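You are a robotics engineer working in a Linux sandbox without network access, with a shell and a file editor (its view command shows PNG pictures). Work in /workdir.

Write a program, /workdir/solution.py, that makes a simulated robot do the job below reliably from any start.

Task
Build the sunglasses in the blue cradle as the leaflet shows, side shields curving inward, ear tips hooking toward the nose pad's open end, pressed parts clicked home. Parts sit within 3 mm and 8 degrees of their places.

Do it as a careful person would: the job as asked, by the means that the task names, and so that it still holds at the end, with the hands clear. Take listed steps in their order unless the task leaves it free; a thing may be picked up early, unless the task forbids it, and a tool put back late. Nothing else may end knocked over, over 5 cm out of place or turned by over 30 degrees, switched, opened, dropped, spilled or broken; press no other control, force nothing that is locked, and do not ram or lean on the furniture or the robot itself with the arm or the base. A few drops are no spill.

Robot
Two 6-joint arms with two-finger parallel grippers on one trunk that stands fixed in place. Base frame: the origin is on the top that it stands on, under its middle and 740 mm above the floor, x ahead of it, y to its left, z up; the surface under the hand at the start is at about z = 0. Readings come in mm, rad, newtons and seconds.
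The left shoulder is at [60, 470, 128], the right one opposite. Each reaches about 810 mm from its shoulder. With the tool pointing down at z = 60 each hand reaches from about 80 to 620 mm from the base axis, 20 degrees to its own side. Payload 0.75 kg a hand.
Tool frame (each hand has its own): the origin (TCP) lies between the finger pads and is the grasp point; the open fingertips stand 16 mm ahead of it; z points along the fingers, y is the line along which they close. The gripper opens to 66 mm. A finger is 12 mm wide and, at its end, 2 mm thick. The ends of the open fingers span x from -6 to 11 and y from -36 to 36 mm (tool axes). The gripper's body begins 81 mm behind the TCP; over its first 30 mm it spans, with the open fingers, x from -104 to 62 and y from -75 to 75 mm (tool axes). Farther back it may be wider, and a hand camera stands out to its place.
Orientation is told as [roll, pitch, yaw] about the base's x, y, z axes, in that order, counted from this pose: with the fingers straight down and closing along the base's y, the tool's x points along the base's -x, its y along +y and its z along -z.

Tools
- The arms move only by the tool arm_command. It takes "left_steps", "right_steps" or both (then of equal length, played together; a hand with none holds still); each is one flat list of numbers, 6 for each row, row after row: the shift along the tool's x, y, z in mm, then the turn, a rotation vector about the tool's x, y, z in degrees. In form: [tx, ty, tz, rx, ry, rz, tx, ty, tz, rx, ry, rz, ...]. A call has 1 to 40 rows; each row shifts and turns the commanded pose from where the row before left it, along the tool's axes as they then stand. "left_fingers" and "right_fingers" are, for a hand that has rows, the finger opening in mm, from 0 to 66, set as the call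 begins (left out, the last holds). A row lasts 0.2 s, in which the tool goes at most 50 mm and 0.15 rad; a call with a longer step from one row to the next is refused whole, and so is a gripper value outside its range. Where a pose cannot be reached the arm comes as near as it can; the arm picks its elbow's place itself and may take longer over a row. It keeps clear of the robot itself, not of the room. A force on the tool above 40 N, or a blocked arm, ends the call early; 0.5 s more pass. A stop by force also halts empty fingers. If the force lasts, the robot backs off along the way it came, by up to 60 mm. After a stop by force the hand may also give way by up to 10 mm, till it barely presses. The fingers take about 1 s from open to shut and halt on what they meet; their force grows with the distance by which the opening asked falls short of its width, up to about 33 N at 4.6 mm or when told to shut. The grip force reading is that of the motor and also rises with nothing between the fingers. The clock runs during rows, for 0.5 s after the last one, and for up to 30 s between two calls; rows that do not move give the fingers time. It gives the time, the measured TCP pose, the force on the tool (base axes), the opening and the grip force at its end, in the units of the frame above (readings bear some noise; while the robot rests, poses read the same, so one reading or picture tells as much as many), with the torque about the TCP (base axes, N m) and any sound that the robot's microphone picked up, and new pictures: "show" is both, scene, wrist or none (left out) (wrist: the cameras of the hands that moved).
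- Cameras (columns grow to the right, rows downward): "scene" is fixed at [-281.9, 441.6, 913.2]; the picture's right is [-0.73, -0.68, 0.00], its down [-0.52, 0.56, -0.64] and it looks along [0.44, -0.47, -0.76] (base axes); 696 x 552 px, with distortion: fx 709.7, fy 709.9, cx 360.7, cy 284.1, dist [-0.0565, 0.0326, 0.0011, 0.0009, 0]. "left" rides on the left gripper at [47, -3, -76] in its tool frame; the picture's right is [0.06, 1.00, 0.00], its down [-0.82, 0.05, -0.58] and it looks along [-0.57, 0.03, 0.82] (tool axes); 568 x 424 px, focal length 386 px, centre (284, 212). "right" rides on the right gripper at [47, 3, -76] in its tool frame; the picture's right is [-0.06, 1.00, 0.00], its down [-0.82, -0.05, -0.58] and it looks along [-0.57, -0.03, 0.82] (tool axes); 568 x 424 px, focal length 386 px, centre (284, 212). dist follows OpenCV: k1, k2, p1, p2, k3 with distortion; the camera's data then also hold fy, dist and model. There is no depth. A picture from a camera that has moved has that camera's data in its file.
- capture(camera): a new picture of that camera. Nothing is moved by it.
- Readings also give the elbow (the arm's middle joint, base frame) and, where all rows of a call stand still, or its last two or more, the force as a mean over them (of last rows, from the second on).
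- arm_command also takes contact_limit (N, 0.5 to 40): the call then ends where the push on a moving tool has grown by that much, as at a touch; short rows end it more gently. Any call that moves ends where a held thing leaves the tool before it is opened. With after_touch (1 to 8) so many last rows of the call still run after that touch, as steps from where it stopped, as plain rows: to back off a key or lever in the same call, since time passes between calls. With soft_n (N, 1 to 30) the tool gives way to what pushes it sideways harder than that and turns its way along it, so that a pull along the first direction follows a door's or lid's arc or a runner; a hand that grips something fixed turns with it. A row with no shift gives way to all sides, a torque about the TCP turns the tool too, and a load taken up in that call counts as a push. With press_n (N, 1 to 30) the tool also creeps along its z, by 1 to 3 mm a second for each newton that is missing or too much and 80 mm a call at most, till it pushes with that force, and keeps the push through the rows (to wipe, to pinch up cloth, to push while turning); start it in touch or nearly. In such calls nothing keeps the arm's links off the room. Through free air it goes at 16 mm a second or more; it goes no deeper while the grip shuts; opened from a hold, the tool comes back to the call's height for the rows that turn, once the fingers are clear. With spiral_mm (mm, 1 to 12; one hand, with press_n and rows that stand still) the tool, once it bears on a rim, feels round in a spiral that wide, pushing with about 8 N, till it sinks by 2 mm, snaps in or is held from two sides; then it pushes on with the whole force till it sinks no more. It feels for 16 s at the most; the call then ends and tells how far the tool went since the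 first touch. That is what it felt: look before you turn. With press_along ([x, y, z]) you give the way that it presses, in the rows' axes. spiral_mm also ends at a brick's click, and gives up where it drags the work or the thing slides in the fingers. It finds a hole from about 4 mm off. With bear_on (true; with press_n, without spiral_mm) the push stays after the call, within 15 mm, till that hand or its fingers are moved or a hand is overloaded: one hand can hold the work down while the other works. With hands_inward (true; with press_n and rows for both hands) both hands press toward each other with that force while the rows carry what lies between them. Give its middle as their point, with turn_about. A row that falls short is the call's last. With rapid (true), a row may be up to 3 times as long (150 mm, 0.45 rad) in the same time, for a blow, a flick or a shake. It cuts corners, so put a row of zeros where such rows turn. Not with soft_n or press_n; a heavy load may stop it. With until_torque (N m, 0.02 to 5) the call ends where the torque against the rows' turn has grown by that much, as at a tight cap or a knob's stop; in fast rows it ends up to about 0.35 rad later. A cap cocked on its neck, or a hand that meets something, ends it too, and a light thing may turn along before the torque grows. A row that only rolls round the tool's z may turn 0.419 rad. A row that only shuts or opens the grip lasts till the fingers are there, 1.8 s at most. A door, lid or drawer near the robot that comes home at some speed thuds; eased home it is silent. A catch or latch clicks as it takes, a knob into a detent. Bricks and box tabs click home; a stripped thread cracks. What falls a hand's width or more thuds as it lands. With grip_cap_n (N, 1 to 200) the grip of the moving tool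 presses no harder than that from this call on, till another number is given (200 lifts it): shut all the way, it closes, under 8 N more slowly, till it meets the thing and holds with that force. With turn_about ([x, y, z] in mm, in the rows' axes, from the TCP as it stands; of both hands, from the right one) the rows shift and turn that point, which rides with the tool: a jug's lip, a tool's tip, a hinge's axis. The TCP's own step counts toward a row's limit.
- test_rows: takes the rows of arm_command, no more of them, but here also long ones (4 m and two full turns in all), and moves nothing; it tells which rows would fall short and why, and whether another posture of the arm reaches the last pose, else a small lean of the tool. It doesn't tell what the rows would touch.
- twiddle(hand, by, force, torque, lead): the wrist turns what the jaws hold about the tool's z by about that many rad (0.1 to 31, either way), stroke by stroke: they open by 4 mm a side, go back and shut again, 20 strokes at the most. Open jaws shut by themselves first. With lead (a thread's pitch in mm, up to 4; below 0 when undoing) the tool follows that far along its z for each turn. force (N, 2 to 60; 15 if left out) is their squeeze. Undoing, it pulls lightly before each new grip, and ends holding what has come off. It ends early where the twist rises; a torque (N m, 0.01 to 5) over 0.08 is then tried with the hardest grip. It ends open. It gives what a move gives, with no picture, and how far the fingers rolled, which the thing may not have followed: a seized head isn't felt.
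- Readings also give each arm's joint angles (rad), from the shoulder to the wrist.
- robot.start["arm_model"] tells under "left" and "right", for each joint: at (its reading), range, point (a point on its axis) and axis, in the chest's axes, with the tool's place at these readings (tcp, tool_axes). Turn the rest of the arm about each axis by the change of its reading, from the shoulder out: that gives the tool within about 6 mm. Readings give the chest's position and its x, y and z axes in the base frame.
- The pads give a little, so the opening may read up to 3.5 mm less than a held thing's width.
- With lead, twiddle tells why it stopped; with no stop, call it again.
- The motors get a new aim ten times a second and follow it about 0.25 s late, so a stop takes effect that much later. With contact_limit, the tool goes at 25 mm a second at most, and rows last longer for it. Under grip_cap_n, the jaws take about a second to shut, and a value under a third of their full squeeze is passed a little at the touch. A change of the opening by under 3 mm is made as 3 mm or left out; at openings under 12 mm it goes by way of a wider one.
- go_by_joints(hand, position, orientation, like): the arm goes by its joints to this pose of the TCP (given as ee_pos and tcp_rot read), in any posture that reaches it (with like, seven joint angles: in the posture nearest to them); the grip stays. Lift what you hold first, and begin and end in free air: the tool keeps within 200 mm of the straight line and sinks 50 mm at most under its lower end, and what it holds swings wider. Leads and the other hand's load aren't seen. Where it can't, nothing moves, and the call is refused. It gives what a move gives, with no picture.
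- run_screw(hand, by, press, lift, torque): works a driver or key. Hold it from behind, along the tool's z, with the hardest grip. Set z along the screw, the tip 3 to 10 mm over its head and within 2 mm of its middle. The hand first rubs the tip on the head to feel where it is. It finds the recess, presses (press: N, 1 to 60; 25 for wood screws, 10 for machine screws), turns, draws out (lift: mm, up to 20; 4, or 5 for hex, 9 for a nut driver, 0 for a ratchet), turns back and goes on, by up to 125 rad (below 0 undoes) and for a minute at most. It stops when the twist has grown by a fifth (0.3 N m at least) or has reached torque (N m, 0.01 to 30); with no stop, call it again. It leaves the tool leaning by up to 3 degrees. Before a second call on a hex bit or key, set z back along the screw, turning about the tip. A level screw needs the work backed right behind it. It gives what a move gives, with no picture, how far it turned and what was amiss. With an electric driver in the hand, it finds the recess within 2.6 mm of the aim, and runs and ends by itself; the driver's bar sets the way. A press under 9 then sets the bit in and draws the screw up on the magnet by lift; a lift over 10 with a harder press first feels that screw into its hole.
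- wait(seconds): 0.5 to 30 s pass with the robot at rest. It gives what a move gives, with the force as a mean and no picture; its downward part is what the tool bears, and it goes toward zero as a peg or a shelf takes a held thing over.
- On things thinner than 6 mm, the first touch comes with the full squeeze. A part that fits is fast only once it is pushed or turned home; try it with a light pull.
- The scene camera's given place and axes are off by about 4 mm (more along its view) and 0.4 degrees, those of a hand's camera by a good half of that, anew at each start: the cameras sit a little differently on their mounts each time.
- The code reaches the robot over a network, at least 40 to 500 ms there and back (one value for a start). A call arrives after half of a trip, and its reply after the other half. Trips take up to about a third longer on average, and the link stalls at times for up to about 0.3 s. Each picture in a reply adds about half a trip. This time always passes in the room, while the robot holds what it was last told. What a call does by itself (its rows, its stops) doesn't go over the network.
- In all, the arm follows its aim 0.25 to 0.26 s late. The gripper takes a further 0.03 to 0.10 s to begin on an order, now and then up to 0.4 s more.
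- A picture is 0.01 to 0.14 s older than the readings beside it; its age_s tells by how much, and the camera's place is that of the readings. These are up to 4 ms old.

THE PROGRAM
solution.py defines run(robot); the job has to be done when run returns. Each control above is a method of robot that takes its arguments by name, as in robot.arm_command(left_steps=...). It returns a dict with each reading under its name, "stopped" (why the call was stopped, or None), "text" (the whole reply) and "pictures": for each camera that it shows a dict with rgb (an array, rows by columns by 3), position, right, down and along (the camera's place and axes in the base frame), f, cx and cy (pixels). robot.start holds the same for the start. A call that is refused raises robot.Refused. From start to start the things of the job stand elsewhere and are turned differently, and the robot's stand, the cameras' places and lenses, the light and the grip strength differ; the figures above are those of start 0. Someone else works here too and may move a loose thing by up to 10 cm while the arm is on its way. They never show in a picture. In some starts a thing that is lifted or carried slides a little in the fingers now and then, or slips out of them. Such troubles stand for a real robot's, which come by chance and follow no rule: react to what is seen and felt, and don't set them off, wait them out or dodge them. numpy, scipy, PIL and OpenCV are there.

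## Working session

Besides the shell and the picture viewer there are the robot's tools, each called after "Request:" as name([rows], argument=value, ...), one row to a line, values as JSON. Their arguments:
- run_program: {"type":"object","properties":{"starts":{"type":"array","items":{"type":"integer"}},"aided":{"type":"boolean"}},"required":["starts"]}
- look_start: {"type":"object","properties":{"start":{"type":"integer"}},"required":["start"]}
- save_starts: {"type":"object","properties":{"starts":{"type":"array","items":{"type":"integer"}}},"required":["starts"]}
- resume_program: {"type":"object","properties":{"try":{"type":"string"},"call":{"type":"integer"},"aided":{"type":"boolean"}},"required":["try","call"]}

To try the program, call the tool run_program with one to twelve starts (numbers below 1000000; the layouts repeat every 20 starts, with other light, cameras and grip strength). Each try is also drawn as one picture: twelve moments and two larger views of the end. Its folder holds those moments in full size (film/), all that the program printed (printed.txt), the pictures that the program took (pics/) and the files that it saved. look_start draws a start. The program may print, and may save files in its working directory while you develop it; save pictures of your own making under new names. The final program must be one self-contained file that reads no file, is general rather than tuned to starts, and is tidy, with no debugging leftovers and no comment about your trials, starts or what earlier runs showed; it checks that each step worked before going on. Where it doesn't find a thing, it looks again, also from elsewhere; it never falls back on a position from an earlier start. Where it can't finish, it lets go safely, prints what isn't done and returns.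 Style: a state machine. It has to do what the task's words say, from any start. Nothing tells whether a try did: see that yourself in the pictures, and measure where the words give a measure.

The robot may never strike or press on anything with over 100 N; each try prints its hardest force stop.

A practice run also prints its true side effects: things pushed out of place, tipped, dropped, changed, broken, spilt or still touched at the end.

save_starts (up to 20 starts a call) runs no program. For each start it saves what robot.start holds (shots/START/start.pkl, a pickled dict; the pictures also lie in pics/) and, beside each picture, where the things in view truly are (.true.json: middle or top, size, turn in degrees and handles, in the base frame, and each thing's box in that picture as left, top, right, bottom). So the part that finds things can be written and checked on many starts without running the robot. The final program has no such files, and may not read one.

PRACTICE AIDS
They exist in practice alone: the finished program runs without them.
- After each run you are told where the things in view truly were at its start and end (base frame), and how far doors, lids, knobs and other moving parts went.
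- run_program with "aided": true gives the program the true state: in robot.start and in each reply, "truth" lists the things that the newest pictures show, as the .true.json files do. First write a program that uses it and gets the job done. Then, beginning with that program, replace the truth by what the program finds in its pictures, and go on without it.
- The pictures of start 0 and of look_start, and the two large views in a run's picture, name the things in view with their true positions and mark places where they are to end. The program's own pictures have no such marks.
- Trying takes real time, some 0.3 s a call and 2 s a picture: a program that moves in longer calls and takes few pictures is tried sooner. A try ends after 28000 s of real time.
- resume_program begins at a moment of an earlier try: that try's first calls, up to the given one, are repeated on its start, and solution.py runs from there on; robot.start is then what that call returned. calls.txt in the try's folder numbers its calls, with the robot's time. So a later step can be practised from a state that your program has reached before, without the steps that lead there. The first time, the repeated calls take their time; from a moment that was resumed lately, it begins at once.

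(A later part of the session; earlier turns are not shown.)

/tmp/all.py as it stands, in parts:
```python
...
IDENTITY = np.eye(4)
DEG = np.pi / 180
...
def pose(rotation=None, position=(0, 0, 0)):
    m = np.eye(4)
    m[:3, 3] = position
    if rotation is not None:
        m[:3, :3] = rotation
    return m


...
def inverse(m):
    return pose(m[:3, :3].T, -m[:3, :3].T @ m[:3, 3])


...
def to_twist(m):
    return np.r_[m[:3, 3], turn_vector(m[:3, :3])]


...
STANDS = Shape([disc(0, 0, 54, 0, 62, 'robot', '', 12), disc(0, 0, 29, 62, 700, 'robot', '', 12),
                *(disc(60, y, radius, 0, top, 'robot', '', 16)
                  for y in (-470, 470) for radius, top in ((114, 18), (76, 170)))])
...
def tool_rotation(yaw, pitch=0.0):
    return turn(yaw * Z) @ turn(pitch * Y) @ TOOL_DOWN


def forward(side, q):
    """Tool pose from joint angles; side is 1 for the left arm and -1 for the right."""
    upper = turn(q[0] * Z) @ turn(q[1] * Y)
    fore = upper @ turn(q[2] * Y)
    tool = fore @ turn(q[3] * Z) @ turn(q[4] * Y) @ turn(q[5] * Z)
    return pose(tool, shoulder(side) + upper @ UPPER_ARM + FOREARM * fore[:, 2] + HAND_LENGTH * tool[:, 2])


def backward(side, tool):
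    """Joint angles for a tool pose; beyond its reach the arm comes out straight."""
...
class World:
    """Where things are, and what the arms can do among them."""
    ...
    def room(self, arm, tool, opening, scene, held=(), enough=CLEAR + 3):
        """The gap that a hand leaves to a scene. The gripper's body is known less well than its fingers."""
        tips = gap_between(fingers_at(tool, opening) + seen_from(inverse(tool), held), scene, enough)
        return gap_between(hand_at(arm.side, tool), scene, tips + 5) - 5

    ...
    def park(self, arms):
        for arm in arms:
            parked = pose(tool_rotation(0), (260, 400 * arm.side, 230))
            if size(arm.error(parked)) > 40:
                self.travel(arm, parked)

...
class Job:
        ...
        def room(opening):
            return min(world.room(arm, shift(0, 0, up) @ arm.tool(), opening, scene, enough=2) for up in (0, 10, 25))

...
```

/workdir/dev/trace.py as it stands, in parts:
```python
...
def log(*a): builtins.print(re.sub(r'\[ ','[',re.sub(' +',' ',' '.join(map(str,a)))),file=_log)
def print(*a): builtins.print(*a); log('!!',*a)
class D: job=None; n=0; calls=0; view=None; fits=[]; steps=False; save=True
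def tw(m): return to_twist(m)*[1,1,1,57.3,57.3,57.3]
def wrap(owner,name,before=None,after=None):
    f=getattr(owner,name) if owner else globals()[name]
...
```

```bash
cd /workdir && cat src/c_fit.py; cat dev/lib.py; ls dev
```

```text
# ---------------------------------------------------------------- parts in pictures

# Mean and spread of log(red / green), log(green / blue) and log brightness, by material.
TONES = dict(
    mat=((0, 0, -0.1), (0.05, 0.05, 0.33)), cradle=((-0.21, -0.21, -0.6), (0.07, 0.06, 0.33)),
    table=((0.27, 0.33, -0.45), (0.07, 0.08, 0.35)), black=((0, -0.03, -1.6), (0.08, 0.08, 0.4)),
    red=((0.85, 0.11, -0.7), (0.3, 0.1, 0.45)), blue=((-0.35, -0.5, -0.75), (0.17, 0.11, 0.45)),
    green=((-0.68, 0.53, -0.7), (0.18, 0.13, 0.45)), yellow=((0.19, 1.1, -0.7), (0.08, 0.28, 0.45)),
    orange=((0.56, 0.72, -0.6), (0.11, 0.18, 0.5)), brown=((0.22, 0.22, -1.15), (0.1, 0.13, 0.3)))

ALIKE = dict(black=('black', 'robot'), mat=('mat', 'white'), table=('table', 'wood', 'rim'))


def look_alike(materials, material):
    """Which of the materials may pass for the given one in a picture."""
    return np.isin(materials, [MATERIALS.index(name) for name in ALIKE.get(material, (material,))])


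def grown(mask, pixels):
    return cv2.dilate(mask.astype(np.uint8), np.ones((2 * pixels + 1,) * 2)) > 0


@dataclass
class View:
    """A picture, its camera's pose, and the other things that may show in it."""
    picture: Picture
    camera: np.ndarray
    others: list

    def edges(self, shape, placed):
        scene = seen_from(self.camera, [(shape, placed), *self.others])
        return self.picture.edges(scene, 0), scene[0][1]

    def behind(self, pixels):
        """The depth, the point and the material of the other things at these pixels."""
        rays = self.picture.rays(pixels)
        depth, _, material, _ = cast(seen_from(self.camera, self.others), rays)
        return depth, apply(self.camera, rays * depth[:, None]), material

    def misfits(self):
        """How badly each pixel fits each material. Light and wood vary, so the mat sets
        the white balance, and the table's tone is taken from the picture."""
        logs = np.log(cv2.GaussianBlur(self.picture.rgb.astype(np.float32), (0, 0), 0.8) + 6)
        brightness = logs.mean(2) - np.percentile(logs.mean(2), 72) - 0.25
        tone = np.dstack([-np.diff(logs, axis=2), np.maximum(brightness, -1.8)])
        v, u = np.mgrid[8:self.picture.height:16, 8:self.picture.width:16].reshape(2, -1)
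        materials, tints = self.behind(np.c_[u, v])[2], {}
        for name in ('mat', 'table'):
            samples = tone[v, u][materials == MATERIALS.index(name)] - TONES[name][0]
            tints[name] = np.median(np.vstack([samples, np.zeros((8, 3))]), axis=0)
        misfits = {}
        for name, (mean, spread) in TONES.items():
            away = (tone - np.float32(mean + tints.get(name, tints['mat'] * (1, 1, 0)))) / np.float32(spread)
            misfits[name] = 4 * np.log1p((away ** 2).sum(2) / 5) + np.log(np.prod(spread))
        return misfits

    def likeness(self, material, behind, window=np.s_[:, :]):
        """For each pixel, from -1 where it surely shows something else to 1 where it shows the material.
        Rivals other than the materials behind count as unlikely."""
        rivals = [self.misfits[name][window] + 5 * ~grown(look_alike(behind, name) | (behind < 0), 3)
                  for name in TONES.keys() - {material}]
        return np.tanh((np.min(rivals, axis=0) - self.misfits[material][window]) / 2).astype(np.float32)


class Evidence:
    """What the colours of a view say for and against a shape's silhouette, round about a pose."""

    def __init__(self, view, shape, placed, slack):
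        picture, self.shape, self.view = view.picture, shape, inverse(view.camera)
        self.picture, points = picture, apply(self.view @ placed, shape.vertices)
        pixels, depth = picture.project(points), max(points[:, 2].mean(), 30)
        limit, margin = (picture.width, picture.height), slack * picture.focal / depth
        self.corner = np.clip(pixels.min(0) - margin, 0, np.subtract(limit, 4)).astype(int)
        far = np.clip(pixels.max(0) + margin, self.corner + 4, limit).astype(int)
        self.step = 1 + int(np.prod(far - self.corner) > 150 ** 2)
        window = np.s_[self.corner[1]:far[1]:self.step, self.corner[0]:far[0]:self.step]
        v, u = np.mgrid[window]
        met, spots, materials = view.behind(np.c_[u.ravel(), v.ravel()])
        materials = materials.reshape(u.shape)
        nearer = (met < points[:, 2].max()) & (spots[:, 2] > bottom(shape, placed) + 3)
        self.weights = view.likeness(shape.material, materials, window)
        self.weights = (self.weights + cv2.dilate(self.weights, np.ones((3, 3)))) / 2
        self.weights[grown(nearer.reshape(u.shape), 1) & (self.weights < 0)] = 0
        self.weights[grown(look_alike(materials, shape.material), 1)] = 0
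        outline = cv2.morphologyEx(self.covered(placed), cv2.MORPH_GRADIENT, np.ones((2, 2)))
        self.unit = 6 / max(outline.sum(), 60)

    def covered(self, placed):
        pixels = self.picture.project(apply(self.view @ placed, self.shape.vertices))
        pixels = np.round((pixels - self.corner) / self.step * 8).astype(np.int32)
        mask = np.zeros(self.weights.shape, np.uint8)
        for solid in np.split(pixels, self.shape.starts[1:]):
            cv2.fillConvexPoly(mask, cv2.convexHull(solid), 1, shift=3)
        return mask

    def score(self, placed):
        return self.unit * float(np.vdot(self.weights, self.covered(placed)))

    def filled(self, placed):
        """The share of the silhouette that has the shape's colour, of what can be judged."""
        weights = self.weights[self.covered(placed) > 0]
        return np.maximum(weights, 0).sum() / max(np.abs(weights).sum(), 10)


def spread_about(spreads, axes=np.eye(4)):
    """The root of the covariance of a twist, from spreads along other axes (their pose in the part)."""
    carry = np.kron(np.eye(2), axes[:3, :3])
    carry[:3, 3:] = np.cross(axes[:3, 3], axes[:3, :3].T).T
    return carry * np.asarray(spreads)


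def search(evidence, guess, spread, rounds=14, count=40):
    """The pose near a guess whose silhouettes the colours bear out best, by an evolving sample."""
    def merit(u):
        return sum(e.score(guess @ from_twist(spread @ u)) for e in evidence) - 0.5 * u @ u

    random = np.random.default_rng(0)
    mean, covariance, best = np.zeros(6), np.eye(6), (merit(np.zeros(6)), np.zeros(6))
    ranks = np.log(count // 4 + 0.5) - np.log(np.arange(count // 4) + 1)
    ranks /= ranks.sum()
    for _ in range(rounds):
        samples = mean + random.standard_normal((count, 6)) @ np.linalg.cholesky(covariance).T
        merits = np.array([merit(u) for u in samples])
        order = np.argsort(-merits)[:len(ranks)]
        if merits[order[0]] > best[0]:
            best = merits[order[0]], samples[order[0]]
        steps = samples[order] - mean
        mean, covariance = mean + ranks @ steps, 0.45 * covariance + 0.55 * (steps.T * ranks) @ steps
    return best[0], guess @ from_twist(spread @ best[1])


def refine(shape, guess, spread, views, start=None, radii=(4, 3, 2, 2, 2)):
    """Fits a shape's edges to the views, held near a guess by its spread."""
    placed, information = guess if start is None else start, np.linalg.inv(spread @ spread.T)
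    for radius in radii:
        matrix, vector = information.copy(), -information @ to_twist(inverse(guess) @ placed)
        for view in views:
            edges, seen = view.edges(shape, placed)
            if len(edges.points) > 3:
                more = view.picture.equations(edges, seen, radius)
                matrix, vector = matrix + more[0], vector + more[1]
        placed = placed @ from_twist(np.linalg.solve(matrix, vector))
    return placed


def agreement(shape, placed, views, within=1.0, inner=False):
    """The share of a shape's outline, or of its inner edges, that the views show in its place."""
    agreed = []
    for view in views:
        edges, seen = view.edges(shape, placed)
        agreed += list(view.picture.agreement(edges.where(edges.outline != inner), seen, within))
    return sum(agreed) / max(len(agreed), 15)


def best_of(scored, count):
    return sorted(scored, key=lambda entry: -entry[0])[:count]


def recognise(shape, middle, floors, views):
    """Fits a shape that lies somehow near a point, at one of some heights. Gives the pose that explains
    the views best, or None where it explains them badly, and its lead over the best other way to lie."""
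    evidence = [Evidence(view, shape, shift(middle - shape.middle), shape.radius + 6) for view in views]
    spread = spread_about([4, 4, 3, 0.25, 0.25, 0.25], shift(shape.middle))
    starts = []
    for face, floor in itertools.product(shape.resting_faces, floors):
        poses = [lying(shape, face, yaw, middle, floor) for yaw in np.arange(0, 360, 30) * DEG]
        starts += best_of([search(evidence, placed, spread * 0.6, 4, 16) for placed in poses], 2)
    starts = best_of([search(evidence, placed, spread, 10, 32) for _, placed in best_of(starts, 12)], 4)
    flips = [turned_about(shape.middle, np.pi * axis) for axis in (0 * X, X, Y, Z)]
    starts += [search(evidence, starts[0][1] @ flip, spread * 0.5, 6, 24) for flip in flips]
    fits = [refine(shape, start, spread, views) for _, start in starts]
    merits = [sum(e.score(placed) for e in evidence) / len(views) / 10 + agreement(shape, placed, views)
              + 0.5 * agreement(shape, placed, views, inner=True) for placed in fits]
    best = fits[np.argmax(merits)]
    rivals = [merit for merit, placed in zip(merits, fits) if apart(shape, best, placed) > 3]
    shown = borne_out(agreement(shape, best, views, 1.5), np.median([e.filled(best) for e in evidence]))
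    return best if shown else None, max(merits) - max(rivals, default=0)


def apart(shape, here, there):
    """How far a shape at one pose stands out from itself at another."""
    return np.linalg.norm(apply(here, shape.points)[:, None] - apply(there, shape.points), axis=2).min(1).max()


def borne_out(outline, filled):
    """Whether these shares of a shape's outline and of its colour show that it is there."""
    return outline > 0.6 or (outline > 0.2 and filled > 0.75)


def track(shape, guess, spread, view):
    """Fits a shape to one view, near a guess; gives None where the view does not show it there."""
    evidence = Evidence(view, shape, guess, 14)
    if shape.is_round:
        spread = np.diag([1, 1, 1, 1, 1, 0.02]) @ spread
    fits = [refine(shape, guess, spread, [view], search([evidence], guess, spread)[1]),
            refine(shape, guess, spread, [view], radii=(8, 6, 4, 3, 2, 2))]
    merits = [(agreement(shape, placed, [view], 1.5), evidence.filled(placed)) for placed in fits]
    best = int(np.argmax([outline + 2 * filled for outline, filled in merits]))
    return fits[best] if borne_out(*merits[best]) else None


def without_depth(shape, placed, guess, spread, view):
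    """A fitted pose, moved along the line of sight to where the guess makes it likeliest."""
    sight = np.r_[shape.middle - apply(inverse(placed), view.camera[:3, 3]), 0, 0, 0]
    away, along = np.linalg.solve(spread, np.c_[to_twist(inverse(guess) @ placed), sight]).T
    return placed @ from_twist(-sight * (away @ along) / (along @ along))


def blobs(view, shape):
    """Patches of a shape's colour that the other things in a view do not explain, as (merit, middle)."""
    picture = view.picture
    v, u = np.mgrid[2:picture.height:4, 2:picture.width:4]
    depth, spots, materials = (cv2.resize(a.reshape(*u.shape, -1).astype(np.float32), (picture.width, picture.height),
                                          interpolation=cv2.INTER_NEAREST)
                               for a in view.behind(np.c_[u.ravel(), v.ravel()]))
    likeness = view.likeness(shape.material, materials)
    hidden = grown((materials < 0) | (spots[..., 2] > 40) | look_alike(materials, shape.material)
                   | look_alike(materials, 'robot'), 6)
    mask = cv2.morphologyEx(((likeness > 0.2) & ~hidden).astype(np.uint8), cv2.MORPH_OPEN, np.ones((2, 2)))
    count, labels = cv2.connectedComponents(grown(mask, 2).astype(np.uint8))
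    sides = np.sort(np.ptp(shape.vertices, axis=0))
    found = []
    for patch in ((labels == k) & (mask > 0) for k in range(1, count)):
        pixels = np.argwhere(patch)[:, ::-1]
        scale = np.median(depth[patch]) / picture.focal
        share = len(pixels) * scale ** 2 / (0.5 * sides[1] * sides[2])
        if 0.15 < share < 2.5 and np.ptp(pixels, axis=0).max() * scale < 2.6 * shape.radius:
            ray = view.camera[:3, :3] @ picture.rays([pixels.mean(0)])[0]
            height = np.median(spots[patch][:, 2]) + sides[0] / 2
            whole = picture.contains(pixels, 2).all() and not (grown(patch, 2) & hidden).any()
            found.append((likeness[patch].mean() * min(share, 1) * (1 if whole else 0.5),
                          view.camera[:3, 3] + ray * (height - view.camera[2, 3]) / ray[2]))
    return found


def sightings(shape, views):
    """The points at which views show a shape's colour unexplained, the best attested first."""
    found = [(merit, point, view) for view in views for merit, point in blobs(view, shape)]
    points = []
    while found:
        first = best_of(found, 1)[0][1]
        group = [entry for entry in found if size(entry[1] - first) < shape.radius]
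        found = [entry for entry in found if size(entry[1] - first) >= shape.radius]
        matrix, vector = 0.02 * np.eye(3), 0.02 * first
        for merit, point, view in group:
            ray = unit(point - view.camera[:3, 3])
            across = merit * (np.eye(3) - np.outer(ray, ray))
            matrix, vector = matrix + across, vector + across @ point
        points.append((sum(merit for merit, _, _ in group), np.linalg.solve(matrix, vector)))
    return [point for _, point in best_of(points, len(points))]


# ---------------------------------------------------------------- board, leaflet and table from above

CELL = 4.0


def ground(middle, cells, height):
    """The points of a level square grid."""
    grid = (np.arange(2 * cells + 1) - cells) * CELL
    return np.stack([*np.meshgrid(grid + middle[0], grid + middle[1]), np.full((len(grid),) * 2, height)], axis=-1)


def from_above(picture, camera, plane, hiding):
    """A picture laid on a grid of points: its colours, and 1 where nothing hides the grid."""
    points = apply(inverse(camera), plane.reshape(-1, 3))
    pixels = np.where(points[:, 2:] > 50, picture.project(points), -9).reshape(len(plane), -1, 2).astype(np.float32)
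    free = ~grown(picture.silhouette(seen_from(camera, hiding)), 8)
    return (cv2.remap(cv2.GaussianBlur(picture.rgb, (0, 0), 1.5), pixels, None, cv2.INTER_LINEAR),
            cv2.remap(free.astype(np.float32), pixels, None, cv2.INTER_NEAREST))


def best_match(seen, model, plane, yaws):
    """Slides and turns a square model over a map of the table; gives the best score and its pose."""
    half, matches = len(model) // 2, []
    for yaw in yaws:
        template = cv2.warpAffine(model, cv2.getRotationMatrix2D((half, half), -float(yaw), 1), model.shape[:2])
        _, score, _, (column, row) = cv2.minMaxLoc(cv2.matchTemplate(seen, template, cv2.TM_CCORR))
        matches.append((score, pose(turn(yaw * DEG * Z), (*plane[row + half, column + half, :2], 0))))
    return best_of(matches, 1)[0]


def guess_board(picture, camera):
    """The likeliest pose of the board in a picture taken from above."""
    def features(rgb, weight):
        logs = np.log(rgb.astype(np.float32) + 10)
        both = np.dstack([logs[..., 1], 2 * (logs[..., 2] - logs[..., 0])]) * weight[..., None]
        mean = cv2.GaussianBlur(both, (0, 0), 6) / (cv2.GaussianBlur(weight, (0, 0), 6)[..., None] + 1e-3)
        return np.clip(both - mean * weight[..., None], -0.4, 0.4)

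    plane, patch = ground(camera[:3, 3], 140, 14.0), ground((0, 0), 70, 14.0)
    seen = from_above(picture, camera, plane, fingers_at(camera @ inverse(MOUNTS[picture.side]), picture.gap))
    above = pose(TOOL_DOWN, (0, 0, 3000))
    material = cast(seen_from(above, [(shape, IDENTITY) for shape in (BOARD, FRAME, TABLE)]),
                    apply(inverse(above), patch.reshape(-1, 3)) / 2986)[2]
    model = PALETTE[np.where(material < 0, MATERIALS.index('table'), material)].reshape(patch.shape)
    return best_match(features(*seen), features(model, np.ones(patch.shape[:2], np.float32)), plane,
                      range(0, 360, 5))[1]


def map_wood(views):
    """A grid on the near part of the table, and for each point of it from -1 where the views show wood
    to 1 where they show something pale; 0 where they show nothing."""
    plane, pale, count = ground((300, 0), 190, 0.0), 0, 0
    for view in views:
        hiding = [(shape, placed) for shape, placed in view.others if shape not in (TABLE, LEAFLET, WALL)]
        rgb, valid = from_above(view.picture, view.camera, plane, hiding)
        logs = np.log(rgb.astype(np.float32) + 10)
        valid *= (rgb.min(2) < 245) & (plane[..., 0] < 660)
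        pale, count = pale + valid * np.tanh((0.28 - logs[..., 0] + logs[..., 2]) / 0.1), count + valid
    return plane, pale / np.maximum(count, 1)


def find_edge(plane, pale, side):
    """How far the wood of the table reaches to one side."""
    outward, wood = side * plane[::side, 0, 1], -pale[::side].sum(1)
    return outward[np.argmax(np.cumsum(wood * (outward > 500)))]


def find_leaflet(plane, pale):
    """The pose of the leaflet, from the line where its pale page meets the wood; None if it does not show."""
    x, y, _ = np.moveaxis(ground((0, 0), 62, 0.0), 2, 0)
    page = (x > 0) & (x < 20) & (np.abs(y) < 210)
    model = 2.0 * page - ((np.abs(x) < 20) & (np.abs(y) < 240))
    score, foot = best_match(np.float32(pale + (pale != 0)), np.float32(model), plane, range(-60, 61, 2))
    return foot @ shift(96, 0, 0) if score > 0.3 * page.sum() else None
import glob,pickle,sys,time,types
_src=''.join(open(f).read() for f in sorted(glob.glob('/workdir/src/[a-f]_*.py')))
exec(compile(_src,'/tmp/all.py','exec'),globals()); open('/tmp/all.py','w').write(_src)
np.set_printoptions(precision=2,suppress=True,linewidth=200)
def load(s):
    out,truth=pickle.load(open(f'/workdir/data/d{s}.pkl','rb')); pics=[]
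    for d in out:
        p=Picture(dict(rgb=d['rgb'],f=d['f'],cx=d['c'][0]+.5,cy=d['c'][1]+.5),d['side'],d['reading'],d['gap'])
        p.tool,p.camera,p.board,p.frame,p.tag,p.at=d['tool'],d['camera'],d['board'],d['frame'],d['tag'],d.get('at'); pics.append(p)
    return pics,truth
def overlay(pic,scene,ks=None,z=2):
    im=cv2.resize(np.ascontiguousarray(pic.rgb),None,fx=z,fy=z,interpolation=cv2.INTER_CUBIC)
    for k in (ks if ks is not None else range(len(scene))):
        e=pic.edges(scene,k)
        for p,o in zip(pic.project(apply(scene[k][1],e.points)),e.outline):
            cv2.circle(im,tuple(int(v) for v in ((p+.5)*z-.5)*16),12,(255,0,255) if o else (0,255,0),-1,cv2.LINE_AA,4)
    return im
def tile(ims,cols,name):
    h=max(i.shape[0] for i in ims); w=max(i.shape[1] for i in ims); rows=-(-len(ims)//cols)
    W=np.zeros((h*rows,w*cols,3),np.uint8)
    for k,i in enumerate(ims): W[h*(k//cols):h*(k//cols)+i.shape[0],w*(k%cols):w*(k%cols)+i.shape[1]]=i
    cv2.imwrite(name,W[...,::-1],[1,90])
def label(im,t):
    im=np.ascontiguousarray(im); cv2.putText(im,str(t),(3,12),0,.42,(255,255,0),1,cv2.LINE_AA); return im
def stored(B):
    sc=[]
    for sd,(c1,c2) in ((1,('blue','yellow')),(-1,('red','green'))):
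        sc+=[(lens_shape(),B@shift(-75,130*sd,21)),(temple_shape(c1),B@shift(35,135*sd,9)),(tip_shape(c2),B@shift(35,205*sd,15))]
    return sc
def replay(pics):
    cal=Calibration()
    pics.sort(key=lambda p:p.at is not None)
    for k,p in enumerate(pics):
        if p.tag=='s0':
            cal.see_fingers(p)
            if k==0: cal.place_board(guess_board(p,cal.tool(p.side,p.reading)@cal.mount(p.side)))
        cal.see_board(p,stored(IDENTITY),[]); p.board,p.frame=cal.board(),cal.frame(); p.mount=cal.mount(p.side)
    return cal
def view_of(p,extra=()):
    B=p.board
    return View(p,p.camera,[(BOARD,IDENTITY),(FRAME,inverse(B)@p.frame),(TABLE,inverse(B)),(STANDS,inverse(B)),*fingers_at(p.camera@inverse(p.mount),p.gap),*stored(IDENTITY),*extra])
ba.py
ba_state.pkl
col.py
crop.py
e1.py
e10.py
e2.py
e3.py
e4.py
e5.py
e6.py
e7.py
e8.py
e9.py
eng0.py
exp_base.py
fing.py
grid.py
lib.py
lib0.py
mk_loose.py
mont.py
par0.py
plans.sh
plot.py
slides.py
sub.py
t_board.py
t_cal.py
t_find.py
t_fr.py
t_n.py
t_plan.py
t_rec.py
t_stiff.py
trace.py
x1.py
x2.py
x3.py
x_wall.py
```

```bash
cd /workdir && grep -n "no clear way" runs/034_start117/log.txt | head -3; L=$(grep -n "no clear way" runs/034_start117/log.txt | head -1 | cut -d: -f1); sed -n "$((L-45)),$((L+12))p" runs/034_start117/log.txt | cut -c1-330
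```

```text
448:!! yellow ear tip: there is no clear way for the hand
451:!! yellow ear tip: there is no clear way for the hand
454:!! yellow ear tip: there is no clear way for the hand
== check [left shield] t=808 call=520 cpu=60 wall=15:48:49
 pic 73 L True [(0, 0.82, 166)] board [191.6 18.56] 0.0 frame [-0.59 -0.83 -0.09]
 track black moved [-0. -0.28 0.11] [0.09 -0.49 0.19] at [4.08 65.74 30.12] out 0.78/0.80 filled 1.00
== choose [left shield] t=809 call=521 cpu=61 wall=15:48:52
 travel left to [260. 400. 230.] err [0.5 -0.7 3.2]
 plan left pinch [0. 1. 0.] 11.1 tilt 0>0 cost 7.0 
== pick [right shield] t=815 call=522 cpu=61 wall=15:48:58
 grip 27.1 -> 27.2
 travel left to [270. 100. 85.] err [2.2 -4.6 7.6]
 lower left 1.3 err [-0.82 1.51] rot [-0.03 0.36 -0.03] n 0 F [-2.9 3.9 1.5] gap 27.2
 pic 74 L True [(0, 0.93, 27)] board [191.44 18.38] -0.0 frame [-0.5 -0.83 -0.07]
 track black moved [-0.02 -0.15 0.23] [0.12 -0.72 0. ] at [75.6 83.81 9.14] out 0.93/0.93 filled 1.00
 lower left 2.0 err [-0.34 -0.01] rot [0.51 -0.01 -0.45] n 3 F [1.6 -2.2 3.9] gap 27.2
 pic 75 L False [(0, 0.0, 0)] board [191.44 18.38] -0.0 frame [-0.5 -0.83 -0.07]
 track black moved [-0.19 -0.09 0.17] [0.13 0.22 0.02] at [75.37 83.75 9.31] out 0.98/0.99 filled 1.00
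 lower left -0.2 err [0.24 -0.03] rot [0. 0.08 -0.06] n 5 F [1.1 -2.3 5.7] gap 27.2
 grip 0 -> 10.0
== lift [right shield] t=836 call=536 cpu=62 wall=15:49:20
 pic 76 L False [(0, 0.0, 0)] board [191.44 18.38] -0.0 frame [-0.5 -0.83 -0.07]
 track black moved [0.01 0.04 0.35] [0.02 0. -0.06] at [75.33 83.72 9.62] out 0.90/0.92 filled 1.00
 rise 40 n 6 worst [0.8 1.26] gap 10.0
 pic 77 L True [(0, 0.95, 22)] board [191.22 18.33] -0.1 frame [-0.34 -0.84 -0.12]
 track black moved [0. -0.02 -0.06] [-0.11 -0.16 -0.04] at [75.44 82.58 49.55] out 0.93/0.95 filled 0.99
== carry [right shield] t=845 call=544 cpu=62 wall=15:49:35
 travel left to [198. -49. 184.] err [1.6 -0.7 11.2]
== insert [right shield] t=850 call=546 cpu=63 wall=15:49:41
 lower left 0.9 err [0.87 1.44] rot [-1.18 -0.41 -0.18] n 0 F [7. -31.1 6.8] gap 10.0
 pic 78 L True [(0, 0.94, 354)] board [191.42 18.05] -0.1 frame [-0.29 -0.53 0.05]
 track black moved [0.23 -0.03 -0.4 ] [-0.07 -0.3 -0.1 ] at [2.78 -67.65 137.85] out 0.82/0.85 filled 1.00
 track blue moved [-0.27 -0.31 -0.01] [0.27 -0.2 -0.04] at [3.91 -66.07 19.99] out 0.27/0.33 filled 0.95
 lower left -1.5 err [0.39 -0.64] rot [-0.44 0.05 -0.17] n 4 F [5.3 -21.1 3.3] gap 10.0
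 pic 79 L True [(0, 0.97, 345)] board [191.55 17.93] -0.0 frame [-0.34 -0.47 0.05]
 track black moved [0.15 -0.01 -0.25] [-0.07 -0.29 -0.02] at [2.86 -65.81 124.88] out 0.82/0.88 filled 1.00
 track blue moved [-0.1 -0.12 -0.01] [0.04 -0.02 0.03] at [3.92 -66.09 19.99] out 0.85/0.95 filled 0.98
 lower left -3.3 err [-0.75 -0.19] rot [-0.34 0.02 -0.26] n 5 F [6.6 -27.2 5.3] gap 10.0
 steps 0.8,-0.2,-1.4/5 0.3,-0.1,-1.4/4 -0.7,-0.1,-1.6/3 -0.8,0.2,-1.7/3 -0.7,-0.2,3.3/5
 lower left -0.1 err [-0.08 0.14] rot [-0.29 0.12 -0.59] n 8 F [5.7 -23.8 4.1] gap 10.0
 steps -0.8,-0.2,-17.0/6 -0.7,-1.0,-13.0/3 -0.9,-0.1,-13.0/3 -0.4,0.1,-10.4/4 -0.0,-0.4,-5.8/5 -0.1,0.0,-5.0/4 -0.3,0.6,-3.7/5 -0.1,0.1,0.1/4
 lower left 0.8 err [-0.46 0.2 ] rot [0.43 0.09 -0.03] n 12 F [1.2 -6.7 4.5] gap 10.0
 grip 35.1 -> 35.2
 rise 30 n 6 worst [0.42 1.21] gap 35.2
== check [right shield] t=893 call=584 cpu=64 wall=15:50:41
 pic 80 L True [(0, 0.9, 188)] board [191.62 17.07] -0.0 frame [-0.14 -0.09 0.01]
 track black moved [0.03 -0.52 0.16] [-0.14 -0.43 0.07] at [4.11 -66.55 30.17] out 0.91/0.92 filled 0.99
== choose [right shield] t=894 call=585 cpu=65 wall=15:50:43
!! yellow ear tip: there is no clear way for the hand
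== recover [yellow ear tip] t=894 call=585 cpu=65 wall=15:50:43
== choose [yellow ear tip] t=894 call=585 cpu=65 wall=15:50:43
!! yellow ear tip: there is no clear way for the hand
== recover [yellow ear tip] t=894 call=585 cpu=65 wall=15:50:44
== choose [yellow ear tip] t=894 call=585 cpu=65 wall=15:50:44
!! yellow ear tip: there is no clear way for the hand
== recover [yellow ear tip] t=894 call=585 cpu=66 wall=15:50:44
== choose [yellow ear tip] t=894 call=585 cpu=66 wall=15:50:44
!! yellow ear tip: there is no clear way for the hand
== recover [yellow ear tip] t=894 call=585 cpu=66 wall=15:50:44
== choose [yellow ear tip] t=894 call=585 cpu=66 wall=15:50:44
!! yellow ear tip: there is no clear way for the hand
```

```bash
cd /workdir && L=$(grep -n "out of reach" runs/034_start107/log.txt | head -1 | cut -d: -f1); sed -n "$((L-12)),$((L+40))p" runs/034_start107/log.txt | cut -c1-260; grep -n "as far as" runs/034_start107/calls.txt | head -3 | cut -c1-600; ls runs/034_start107 | grep -v "^[ot][0-9]"
```

```text
 travel left to [260. 400. 230.] err [0.4 -0.4 2.2]
 plan left pinch [0. 1. 0.] 12.1 tilt 24>0 cost 3.7 
== pick [nose pad] t=269 call=178 cpu=22 wall=15:37:02
 grip 23.1 -> 23.0
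 travel left to [44. 290. 69.] err [-0.5 -2.4 2.1]
 lower left 0.7 err [0.17 -0.31] rot [-0.78 0.22 0.11] n 0 F [-0.8 -0.2 5.5] gap 23.0
 pic 33 L False [(0, 0.0, 0)] board [190.76 71.32] 0.6 frame [0.3 -0.62 0.13]
 track orange moved [-0.32 -0.68 -0.74] [-0.73 0.61 -0.67] at [-132.11 225.44 2.15] out 0.40/0.50 filled 1.00
 lower left 2.0 err [-0.24 0.25] rot [0.07 -0.32 0.51] n 3 F [-0.2 -0.2 5.8] gap 23.0
 pic 34 L False [(0, 0.0, 0)] board [190.76 71.32] 0.6 frame [0.3 -0.62 0.13]
 track orange moved [0.01 0.26 -0.69] [-0.65 -0.26 -1.07] at [-132.02 225.71 1.41] out 0.59/0.67 filled 1.00
 joints [-2.06 -0.21 2.61 0.4 0.94 1.01] gap 23.0 F [1. -2. 5.9]
!! nose pad: a move ended early: out of reach
== recover [nose pad] t=286 call=189 cpu=23 wall=15:37:23
 rise 30 n 5 worst [0.6 0.78] gap 23.0
== choose [nose pad] t=291 call=194 cpu=23 wall=15:37:28
 anchor lag [-1.31 0.19 -9.6 0.37 -1.23 -0.71]
 anchored True [-1.46 -0.16 -6.68 0.38 -1.32 -0.3 ]
 travel left to [260. 400. 230.] err [2.2 0.1 3.3]
 plan left pinch [0. 1. 0.] 12.1 tilt 24>0 cost 4.8 
== pick [nose pad] t=299 call=195 cpu=23 wall=15:37:37
 grip 23.1 -> 23.0
 travel left to [50. 290. 71.] err [0.2 -2.4 2.9]
 lower left 0.5 err [0.55 -0.08] rot [-0.73 0.25 0.3 ] n 0 F [-1.2 0.1 6. ] gap 23.0
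 pic 35 L True [(0, 1.0, 112)] board [190.65 70.89] 0.7 frame [0.3 -0.62 0.13]
 track orange moved [2.03 0.31 0.1 ] [-0.93 -2.09 0.18] at [-129.68 225.83 1.29] out 0.43/0.49 filled 1.00
 lower left 0.8 err [0.12 0.41] rot [0.42 -0.33 -0.13] n 5 F [-1. -1.1 4.6] gap 23.0
 pic 36 L True [(0, 0.94, 83)] board [190.64 70.89] 0.7 frame [0.3 -0.62 0.13]
 track orange moved [0.16 -0.17 0.52] [0.82 0.42 0.79] at [-129.62 225.71 1.88] out 0.47/0.68 filled 1.00
 joints [-2.05 -0.19 2.61 0.44 0.95 -2.16] gap 23.0 F [-0.8 -0.6 3.8]
!! nose pad: a move ended early: out of reach
== recover [nose pad] t=315 call=208 cpu=24 wall=15:37:57
 rise 30 n 4 worst [0.78 0.76] gap 23.0
== choose [nose pad] t=319 call=212 cpu=24 wall=15:38:02
 anchor lag [-0.94 -1.23 -6.82 0.51 -1.28 -0.09]
 anchored True [-1.05 -1.21 -6.41 0.51 -1.17 -0.1 ]
 travel left to [260. 400. 230.] err [1.7 -1. 3.1]
 plan left pinch [0. 1. 0.] 12.1 tilt 25>0 cost 9.1 
== pick [nose pad] t=325 call=213 cpu=24 wall=15:38:08
 grip 23.1 -> 23.0
 travel left to [46. 291. 68.] err [-1.2 -1.8 2.5]
 lower left -0.0 err [0.55 -0.36] rot [-0.77 0.2 -0.01] n 0 F [-0.9 -1.3 5.6] gap 23.0
 pic 37 L False [(0, 0.0, 0)] board [190.64 70.89] 0.7 frame [0.3 -0.62 0.13]
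 track orange moved [-1.91 0.32 -0.47] [0.75 1.17 -0.25] at [-131.69 226.2 1.55] out 0.49/0.57 filled 1.00
 lower left 1.7 err [0.24 0.26] rot [0.24 0.3 0.39] n 3 F [-1.7 -0.2 6.1] gap 23.0
 pic 38 L True [(0, 0.91, 35)] board [190.45 70.72] 0.7 frame [0.3 -0.62 0.13]
 track orange moved [0.09 0.5 -0.5 ] [-0.86 1.09 -0.19] at [-131.75 226.59 1.13] out 0.62/0.67 filled 1.00
 joints [-2.06 -0.21 2.62 0.39 0.94 1.02] gap 23.0 F [-0.7 -0.8 5.4]
!! nose pad: a move ended early: out of reach
== recover [nose pad] t=340 call=223 cpu=25 wall=15:38:28
 rise 30 n 4 worst [1.07 1.45] gap 23.0
== choose [nose pad] t=344 call=227 cpu=25 wall=15:38:32
 anchor lag [-0.83 -1.83 -8.41 0.15 -1.47 0.19]
calls.txt
film
film.png
log.txt
map10.png
pics
printed.txt
solution.py
```

```bash
cd /workdir && cat mk.sh; cat dev/x_wall.py | head -40; sed -n 186,190p runs/034_start107/calls.txt | cut -c1-400
```

```text
cd /workdir; cat src/[a-f]_*.py dev/trace.py $1 > solution.py; python3 -m py_compile solution.py

def run(robot):
    w=World(robot); a=w.arms[0]
    class J: world=w
    D.job=J
    w.park(w.arms[::-1])
    for q0 in (-0.6,-1.0,-1.5):
        q=np.array([q0,0.0,1.3,0,1.2,0]); a.follow([q])
        for y in range(520,720,6):
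            s=(y-470)/(300*np.sin(q0))
            if abs(s)>0.8: break
            q[1]=np.arcsin(s); q[2]=1.3-q[1]*0.7
            try: a.go(forward(1,q))
            except Trouble as t: log('stop',t)
            r=backward(1,a.reading); yy=470+300*np.sin(r[1])*np.sin(r[0])
            if 'leant' in a.reply['text'] or a.reply['stopped'] or y-yy>9:
                log('HIT',q0,y,yy,r); break
        q[1]=0;q[2]=1.3; a.follow([q])
186 282.2 s arm_command
187 282.9 s arm_command
188 283.7 s arm_command
189 284.8 s arm_command
190 285.6 s arm_command
```

```bash
cd /workdir && cat > dev/x_reach.py <<'EOF'

def run(robot):
    w=World(robot); a=w.arms[0]
    class J: world=w
    D.job=J
    w.park(w.arms[::-1])
    base=a.aim
    def test(arm,q):
        T=forward(arm.side,q)
        rows=[]; aim=arm.aim; q0=backward(arm.side,aim)
        for k in range(1,9):
            nxt=forward(arm.side,q0+(q-q0)*k/8); m=to_twist(inverse(aim)@nxt); rows+=[*m[:3].tolist(),*(m[3:]/DEG).tolist()]; aim=nxt
        try: r=robot.test_rows(**{arm.name+'_steps':rows})
        except robot.Refused as e: return 'REF '+str(e)
        return r['text'].replace('\n',' | ')[:260]
    for q in ([-2.06,-0.21,2.61,0.4,0.94,1.01],[-2.06,-0.21,2.63,0.4,0.94,1.01],[-2.06,-0.21,2.66,0.4,0.94,1.01],[-2.06,-0.21,2.7,0.4,0.94,1.01],[-1.5,-0.21,2.7,0.4,0.94,1.01],[-0.5,-0.21,2.7,0.4,0.94,1.01],[-0.5,-0.21,2.8,0.4,0.94,1.01],[-2.06,-0.21,2.7,0,0.7,0],[-2.06,0.0,2.6,0,0.55,0],[-2.06,0.1,2.5,0,0.55,0]):
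        q=np.array(q); T=forward(1,q)
        log(q,T[:3,3].round(),'room',w.room(a,T,23,[(STANDS,IDENTITY)],enough=90),test(a,q))
    for yaw in (0,90,180,270):
      for r in (230,200,180,170,160,150,140):
        T=pose(tool_rotation(yaw*DEG-np.pi/2),(60,470-r,20)); q=backward(1,T)
        log(yaw,r,q,'room %.0f'%w.room(a,T,23,[(STANDS,IDENTITY)],enough=90),test(a,q))
EOF
sh mk.sh dev/x_reach.py
```

```text
(no output)
```

Request:
run_program(starts=[0], aided=true)

```text
start 0: the program ran to its end; ended at 17 s after 40 calls; force stops 0; side effects: none; picture: runs/035_start0/film.png
truly, at the start (base frame, mm): black side shield middle [132.0, 35.0, 20.0], turned 50.0 degrees; black side shield middle [261.0, 64.0, 20.0], turned 47.0 degrees; brown lens middle [120.0, 100.0, 23.0], turned -90.0 degrees; red temple arm middle [230.0, -163.0, 59.0], turned -90.0 degrees; yellow ear tip middle [222.0, 175.0, 39.0], turned -90.0 degrees; brown lens middle [120.0, -160.0, 23.0], turned -90.0 degrees; blue temple arm middle [230.0, 107.0, 59.0], turned -90.0 degrees; green ear tip middle [222.0, -235.0, 39.0], turned -90.0 degrees; orange nose pad middle [265.0, 193.0, 14.0], turned -91.0 degrees; white frame front middle [195.0, -30.0, 24.0], turned -90.0 degrees; sunglasses board middle [175.0, -30.0, 17.0], turned -90.0 degrees; sunglasses leaflet middle [514.0, -69.0, 133.0], turned -79.0 degrees
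truly, at the end (base frame, mm): black side shield middle [132.0, 35.0, 20.0], turned 50.0 degrees; black side shield middle [261.0, 64.0, 20.0], turned 47.0 degrees; brown lens middle [120.0, 100.0, 23.0], turned -90.0 degrees; red temple arm middle [230.0, -163.0, 59.0], turned -90.0 degrees; yellow ear tip middle [222.0, 175.0, 39.0], turned -90.0 degrees; brown lens middle [120.0, -160.0, 23.0], turned -90.0 degrees; blue temple arm middle [230.0, 107.0, 59.0], turned -90.0 degrees; green ear tip middle [222.0, -235.0, 39.0], turned -90.0 degrees; orange nose pad middle [265.0, 193.0, 14.0], turned -91.0 degrees; white frame front middle [195.0, -30.0, 24.0], turned -90.0 degrees; sunglasses leaflet middle [514.0, -69.0, 133.0], turned -79.0 degrees; sunglasses board middle [175.0, -30.0, 17.0], turned -90.0 degrees
```

```bash
cd /workdir && cat runs/035_start0/log.txt | cut -c1-380
```

```text
 travel right to [260. -400. 230.] err [0.8 2.5 1.2]
 travel left to [260. 400. 230.] err [-3.5 1.6 -0.6]
[-2.06 -0.21 2.61 0.4 0.94 1.01] [36. 292. 25.] room 29.095252239895956 every row is in reach
[-2.06 -0.21 2.63 0.4 0.94 1.01] [40. 299. 22.] room 22.71911016767598 every row is in reach
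[-2.06 -0.21 2.66 0.4 0.94 1.01] [46. 310. 17.] room 13.027605509582145 left hand would fall short: row 8 (row 8: the arm would meet the robot's body; short by 19.0 mm and 0.209 rad; no clear posture reaches the last pose from here; it does with the tool turned by [0.244, -0.052, 0.105] rad about the base axes)
[-2.06 -0.21 2.7 0.4 0.94 1.01] [54. 325. 12.] room -0.11812409890370645 left hand would fall short: row 8 (row 8: the arm would meet the robot's body; short by 36.0 mm and 0.471 rad; no clear posture reaches the last pose from here)
[-1.5 -0.21 2.7 0.4 0.94 1.01] [132. 344. 12.] room -0.7733919957106536 left hand would fall short: row 7, 8 (row 7: the arm would meet the robot's body; short by 7.0 mm and 0.105 rad; no clear posture reaches the last pose from here; it does with the tool turned by [0.454, 0.157, 0.192] rad about the base axes)
[-0.5 -0.21 2.7 0.4 0.94 1.01] [205. 462. 12.] room -0.23720498922395983 left hand would fall short: row 8 (row 8: the arm would meet the robot's body; short by 31.0 mm and 0.262 rad; no clear posture reaches the last pose from here; it does with the tool turned by [0.122, 0.471, 0.192] rad about the base axes)
[-0.5 -0.21 2.8 0.4 0.94 1.01] [167. 483. 0.] room -34.04081413152244 left hand would fall short: row 6, 7, 8 (row 6: the arm would meet the robot's body; short by 17.0 mm and 0.122 rad; no clear posture reaches the last pose from here)
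[-2.06 -0.21 2.7 0. 0.7 0. ] [-19. 322. -4.] room 28.596544977034853 left hand would fall short: row 8 (row 8: the arm would meet the robot's body; short by 18.0 mm and 0.105 rad; no clear posture reaches the last pose from here; it does with the tool turned by [0.244, 0.07, 0.017] rad about the base axes)
[-2.06 0. 2.6 0. 0.55 0. ] [-40. 282. -29.] room 32.60899064956601 every row is in reach
[-2.06 0.1 2.5 0. 0.55 0. ] [-54. 256. -36.] room 62.26151368592099 every row is in reach
0 230 [-1.57 -0.13 2.5 0. 0.78 -0. ] room 63 every row is in reach
0 200 [-1.57 -0.23 2.59 0. 0.78 0. ] room 57 every row is in reach
0 180 [-1.57 -0.3 2.66 0. 0.78 0. ] room 37 every row is in reach
0 170 [-1.57 -0.34 2.69 0. 0.79 0. ] room 27 every row is in reach
0 160 [-1.57 -0.38 2.72 0. 0.8 0. ] room 17 every row is in reach
0 150 [-1.57 -0.42 2.75 0. 0.81 -0. ] room 7 every row is in reach
0 140 [-1.57 -0.46 2.78 0. 0.83 0. ] room -3 every row is in reach
90 230 [-1.57 -0.13 2.5 0. 0.78 -1.57] room 74 every row is in reach
90 200 [-1.57 -0.23 2.59 0. 0.78 -1.57] room 44 every row is in reach
90 180 [-1.57 -0.3 2.66 0. 0.78 -1.57] room 24 every row is in reach
90 170 [-1.57 -0.34 2.69 0. 0.79 -1.57] room 14 left hand would fall short: row 8 (row 8: the arm would meet the robot's body; short by 4.0 mm and 0.0 rad; no clear posture reaches the last pose from here; it does with the tool turned by [0.0, 0.262, 0.0] rad about the base axes)
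90 160 [-1.57 -0.38 2.72 0. 0.8 -1.57] room 4 left hand would fall short: row 8 (row 8: the arm would meet the robot's body; short by 23.0 mm and 0.0 rad; no clear posture reaches the last pose from here; it does with the tool turned by [0.192, 0.192, 0.0] rad about the base axes)
90 150 [-1.57 -0.42 2.75 0. 0.81 -1.57] room -5 left hand would fall short: row 8 (row 8: the arm would meet the robot's body; short by 37.0 mm and 0.0 rad; no clear posture reaches the last pose from here; it does with the tool turned by [0.367, 0.367, 0.0] rad about the base axes)
90 140 [-1.57 -0.46 2.78 0. 0.83 -1.57] room -5 left hand would fall short: row 7, 8 (row 7: the arm would meet the robot's body; short by 14.0 mm and 0.0 rad; no clear posture reaches the last pose from here)
180 230 [-1.57 -0.13 2.5 0. 0.78 -3.14] room 43 left hand would fall short: row 8 (row 8: joint 6 at its end (1 is at the shoulder); short by 11.0 mm and 0.052 rad; no clear posture reaches the last pose from here; it does with the tool turned by [0.0, -0.262, 0.0] rad about the base axes)
180 200 [-1.57 -0.23 2.59 0. 0.78 -3.14] room 13 left hand would fall short: row 8 (row 8: joint 6 at its end (1 is at the shoulder); short by 10.0 mm and 0.052 rad; no clear posture reaches the last pose from here; it does with the tool turned by [0.0, -0.262, 0.0] rad about the base axes)
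180 180 [-1.57 -0.3 2.66 0. 0.78 -3.14] room -5 left hand would fall short: row 8 (row 8: joint 6 at its end (1 is at the shoulder); short by 9.0 mm and 0.052 rad; no clear posture reaches the last pose from here; it does with the tool turned by [0.0, -0.262, 0.0] rad about the base axes)
180 170 [-1.57 -0.34 2.69 0. 0.79 -3.14] room -5 left hand would fall short: row 8 (row 8: joint 6 at its end (1 is at the shoulder); short by 9.0 mm and 0.052 rad; no clear posture reaches the last pose from here; it does with the tool turned by [0.0, -0.262, 0.0] rad about the base axes)
180 160 [-1.57 -0.38 2.72 0. 0.8 -3.14] room -5 left hand would fall short: row 8 (row 8: joint 6 at its end (1 is at the shoulder); short by 9.0 mm and 0.052 rad; no clear posture reaches the last pose from here; it does with the tool turned by [0.0, -0.262, 0.0] rad about the base axes)
180 150 [-1.57 -0.42 2.75 0. 0.81 -3.14] room -5 left hand would fall short: row 8 (row 8: joint 6 at its end (1 is at the shoulder); short by 8.0 mm and 0.035 rad; no clear posture reaches the last pose from here; it does with the tool turned by [0.192, 0.192, 0.0] rad about the base axes)
180 140 [-1.57 -0.46 2.78 0. 0.83 -3.14] room -5 left hand would fall short: row 8 (row 8: the arm would meet the robot's body; short by 12.0 mm and 0.07 rad; no clear posture reaches the last pose from here; it does with the tool turned by [0.192, 0.192, 0.0] rad about the base axes)
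270 230 [-1.57 -0.13 2.5 0. 0.78 1.57] room 74 every row is in reach
270 200 [-1.57 -0.23 2.59 0. 0.78 1.57] room 44 every row is in reach
270 180 [-1.57 -0.3 2.66 0. 0.78 1.57] room 24 every row is in reach
270 170 [-1.57 -0.34 2.69 0. 0.79 1.57] room 14 every row is in reach
270 160 [-1.57 -0.38 2.72 0. 0.8 1.57] room 4 left hand would fall short: row 8 (row 8: the arm would meet the robot's body; short by 19.0 mm and 0.209 rad; no clear posture reaches the last pose from here; it does with the tool turned by [0.262, 0.0, 0.0] rad about the base axes)
270 150 [-1.57 -0.42 2.75 0. 0.81 1.57] room -5 left hand would fall short: row 8 (row 8: the arm would meet the robot's body; short by 29.0 mm and 0.314 rad; no clear posture reaches the last pose from here; it does with the tool turned by [0.524, 0.0, 0.0] rad about the base axes)
270 140 [-1.57 -0.46 2.78 0. 0.83 1.57] room -5 left hand would fall short: row 7, 8 (row 7: the arm would meet the robot's body; short by 9.0 mm and 0.105 rad; no clear posture reaches the last pose from here)
```

```bash
cd /workdir && cat > dev/x_reach.py <<'EOF'

def run(robot):
    w=World(robot); a=w.arms[0]
    log(robot.start['text'])
    for k in range(4):
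        d=a.reading[:3,:3].T@np.array([0,0,-2.0])
        r=robot.test_rows(left_steps=[*d.tolist(),0,0,0]); log(r['text'])
        r=robot.arm_command(left_steps=[*d.tolist(),0,0,0]); log([l for l in r['text'].split('\n') if not l.startswith(('right','chest'))])
EOF
sh mk.sh dev/x_reach.py
```

```text
(no output)
```

Request:
resume_program(try="034_start107", call=188)

```text
start 107: the program ran to its end; ended at 287 s after 8 calls; force stops 0; side effects: none; picture: runs/036_start107/film.png
truly, at the start (base frame, mm): black side shield middle [153.0, 273.0, 20.0], turned 100.0 degrees; black side shield middle [152.0, -155.0, 20.0], turned 54.0 degrees; brown lens middle [120.0, 200.0, 23.0], turned -90.0 degrees; red temple arm middle [230.0, -63.0, 59.0], turned -90.0 degrees; yellow ear tip middle [222.0, 275.0, 39.0], turned -90.0 degrees; brown lens middle [120.0, -60.0, 23.0], turned -90.0 degrees; blue temple arm middle [230.0, 207.0, 59.0], turned -90.0 degrees; green ear tip middle [222.0, -135.0, 39.0], turned -90.0 degrees; orange nose pad middle [69.0, 293.0, 12.0], turned 78.0 degrees; sunglasses leaflet middle [464.0, -54.0, 133.0], turned -105.0 degrees; white frame front middle [195.0, 70.0, 24.0], turned -90.0 degrees
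truly, at the end (base frame, mm): black side shield middle [153.0, 273.0, 20.0], turned 100.0 degrees; black side shield middle [152.0, -155.0, 20.0], turned 54.0 degrees; brown lens middle [195.0, 103.0, 23.0], turned -90.0 degrees; red temple arm middle [230.0, -64.0, 59.0], turned -90.0 degrees; yellow ear tip middle [222.0, 275.0, 39.0], turned -90.0 degrees; brown lens middle [195.0, 35.0, 23.0], turned -92.0 degrees; blue temple arm middle [230.0, 206.0, 59.0], turned -90.0 degrees; green ear tip middle [222.0, -135.0, 39.0], turned -90.0 degrees; orange nose pad middle [69.0, 293.0, 12.0], turned 78.0 degrees; sunglasses board middle [175.0, 70.0, 17.0], turned -90.0 degrees; white frame front middle [195.0, 69.0, 24.0], turned -90.0 degrees; sunglasses leaflet middle [464.0, -54.0, 133.0], turned -105.0 degrees
```

```bash
cd /workdir && cat runs/036_start107/log.txt | cut -c1-900
```

```text
time_s: 283.7
left_ee_pos: [36.2, 291.9, 34.5]
left_tcp_rot: [-0.07, 0.342, 2.926]
left_force: [-1.0, -0.4, 6.2]
left_mean force: [-0.93, -0.88, 5.36]
left_wrist_torque: [0.3, -0.14, 0.22]
left_finger_gap: 23.0
left_grasp_force: 0.1
left_joint angles: [2.049, -0.239, 0.0, 2.592, -0.375, 0.986, -1.056]
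left_elbow: [66.0, 482.1, 434.1]
right_ee_pos: [253.2, -397.7, 229.2]
right_tcp_rot: [0.045, 0.03, -0.093]
right_force: [0.3, 0.1, -0.2]
right_mean force: [0.04, -0.13, -0.02]
right_wrist_torque: [0.04, -0.03, -0.01]
right_finger_gap: 65.9
right_grasp_force: 0.0
right_joint angles: [0.307, -0.501, 0.0, 2.042, 0.052, 1.609, 0.401]
right_elbow: [-26.9, -498.1, 420.0]
left joints allow a turn about the tool's z of: [1.92, -4.014]
chest position: [-0.1, -0.1, 128.0]
chest axes: [[1.0, 0.0, 0.0], [0.0, 1.0, 0.0], [0.0, 0.0, 1.0]]
every row is in reach
['time_s: 284.6', 'left_ee_pos: [36.1, 292.0, 32.7]', 'left_tcp_rot: [-0.068, 0.342, 2.931]', 'left_force: [-0.4, -1.7, 5.6]', 'left_wrist_torque: [0.29, -0.18, 0.15]', 'left_finger_gap: 23.0', 'left_grasp_force: 0.1', 'left_joint angles: [2.049, -0.234, 0.0, 2.595, -0.377, 0.977, -1.049]', 'left_elbow: [64.9, 479.9, 434.0]', "left joints allow a turn about the tool's z of: [1.92, -4.014]"]
every row is in reach
['time_s: 285.4', 'left_ee_pos: [36.3, 291.7, 31.0]', 'left_tcp_rot: [-0.068, 0.342, 2.927]', 'left_force: [-1.7, -1.2, 5.8]', 'left_wrist_torque: [0.29, -0.12, 0.2]', 'left_finger_gap: 23.0', 'left_grasp_force: 0.0', 'left_joint angles: [2.049, -0.227, 0.0, 2.597, -0.38, 0.969, -1.047]', 'left_elbow: [63.9, 478.0, 433.9]', "left joints allow a turn about the tool's z of: [1.92, -4.014]"]
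every row is in reach
['time_s: 286.3', 'left_ee_pos: [36.3, 292.2, 29.4]', 'left_tcp_rot: [-0.068, 0.342, 2.93]', 'left_force: [-0.8, -1.6, 5.9]', 'left_wrist_torque: [0.29, -0.13, 0.18]', 'left_finger_gap: 23.0', 'left_grasp_force: 0.1', 'left_joint angles: [2.049, -0.222, 0.0, 2.599, -0.382, 0.962, -1.04]', 'left_elbow: [64.0, 477.0, 434.0]', "left joints allow a turn about the tool's z of: [1.92, -4.014]"]
every row is in reach
['time_s: 287.1', 'left_ee_pos: [36.3, 292.3, 26.2]', 'left_tcp_rot: [-0.068, 0.342, 2.93]', 'left_force: [-0.1, -1.4, 6.2]', 'left_wrist_torque: [0.27, -0.16, 0.16]', 'left_finger_gap: 23.0', 'left_grasp_force: 0.1', 'left_joint angles: [2.049, -0.211, 0.0, 2.604, -0.386, 0.948, -1.033]', 'left_elbow: [62.1, 474.1, 434.0]', "left joints allow a turn about the tool's z of: [1.92, -4.014]"]
```

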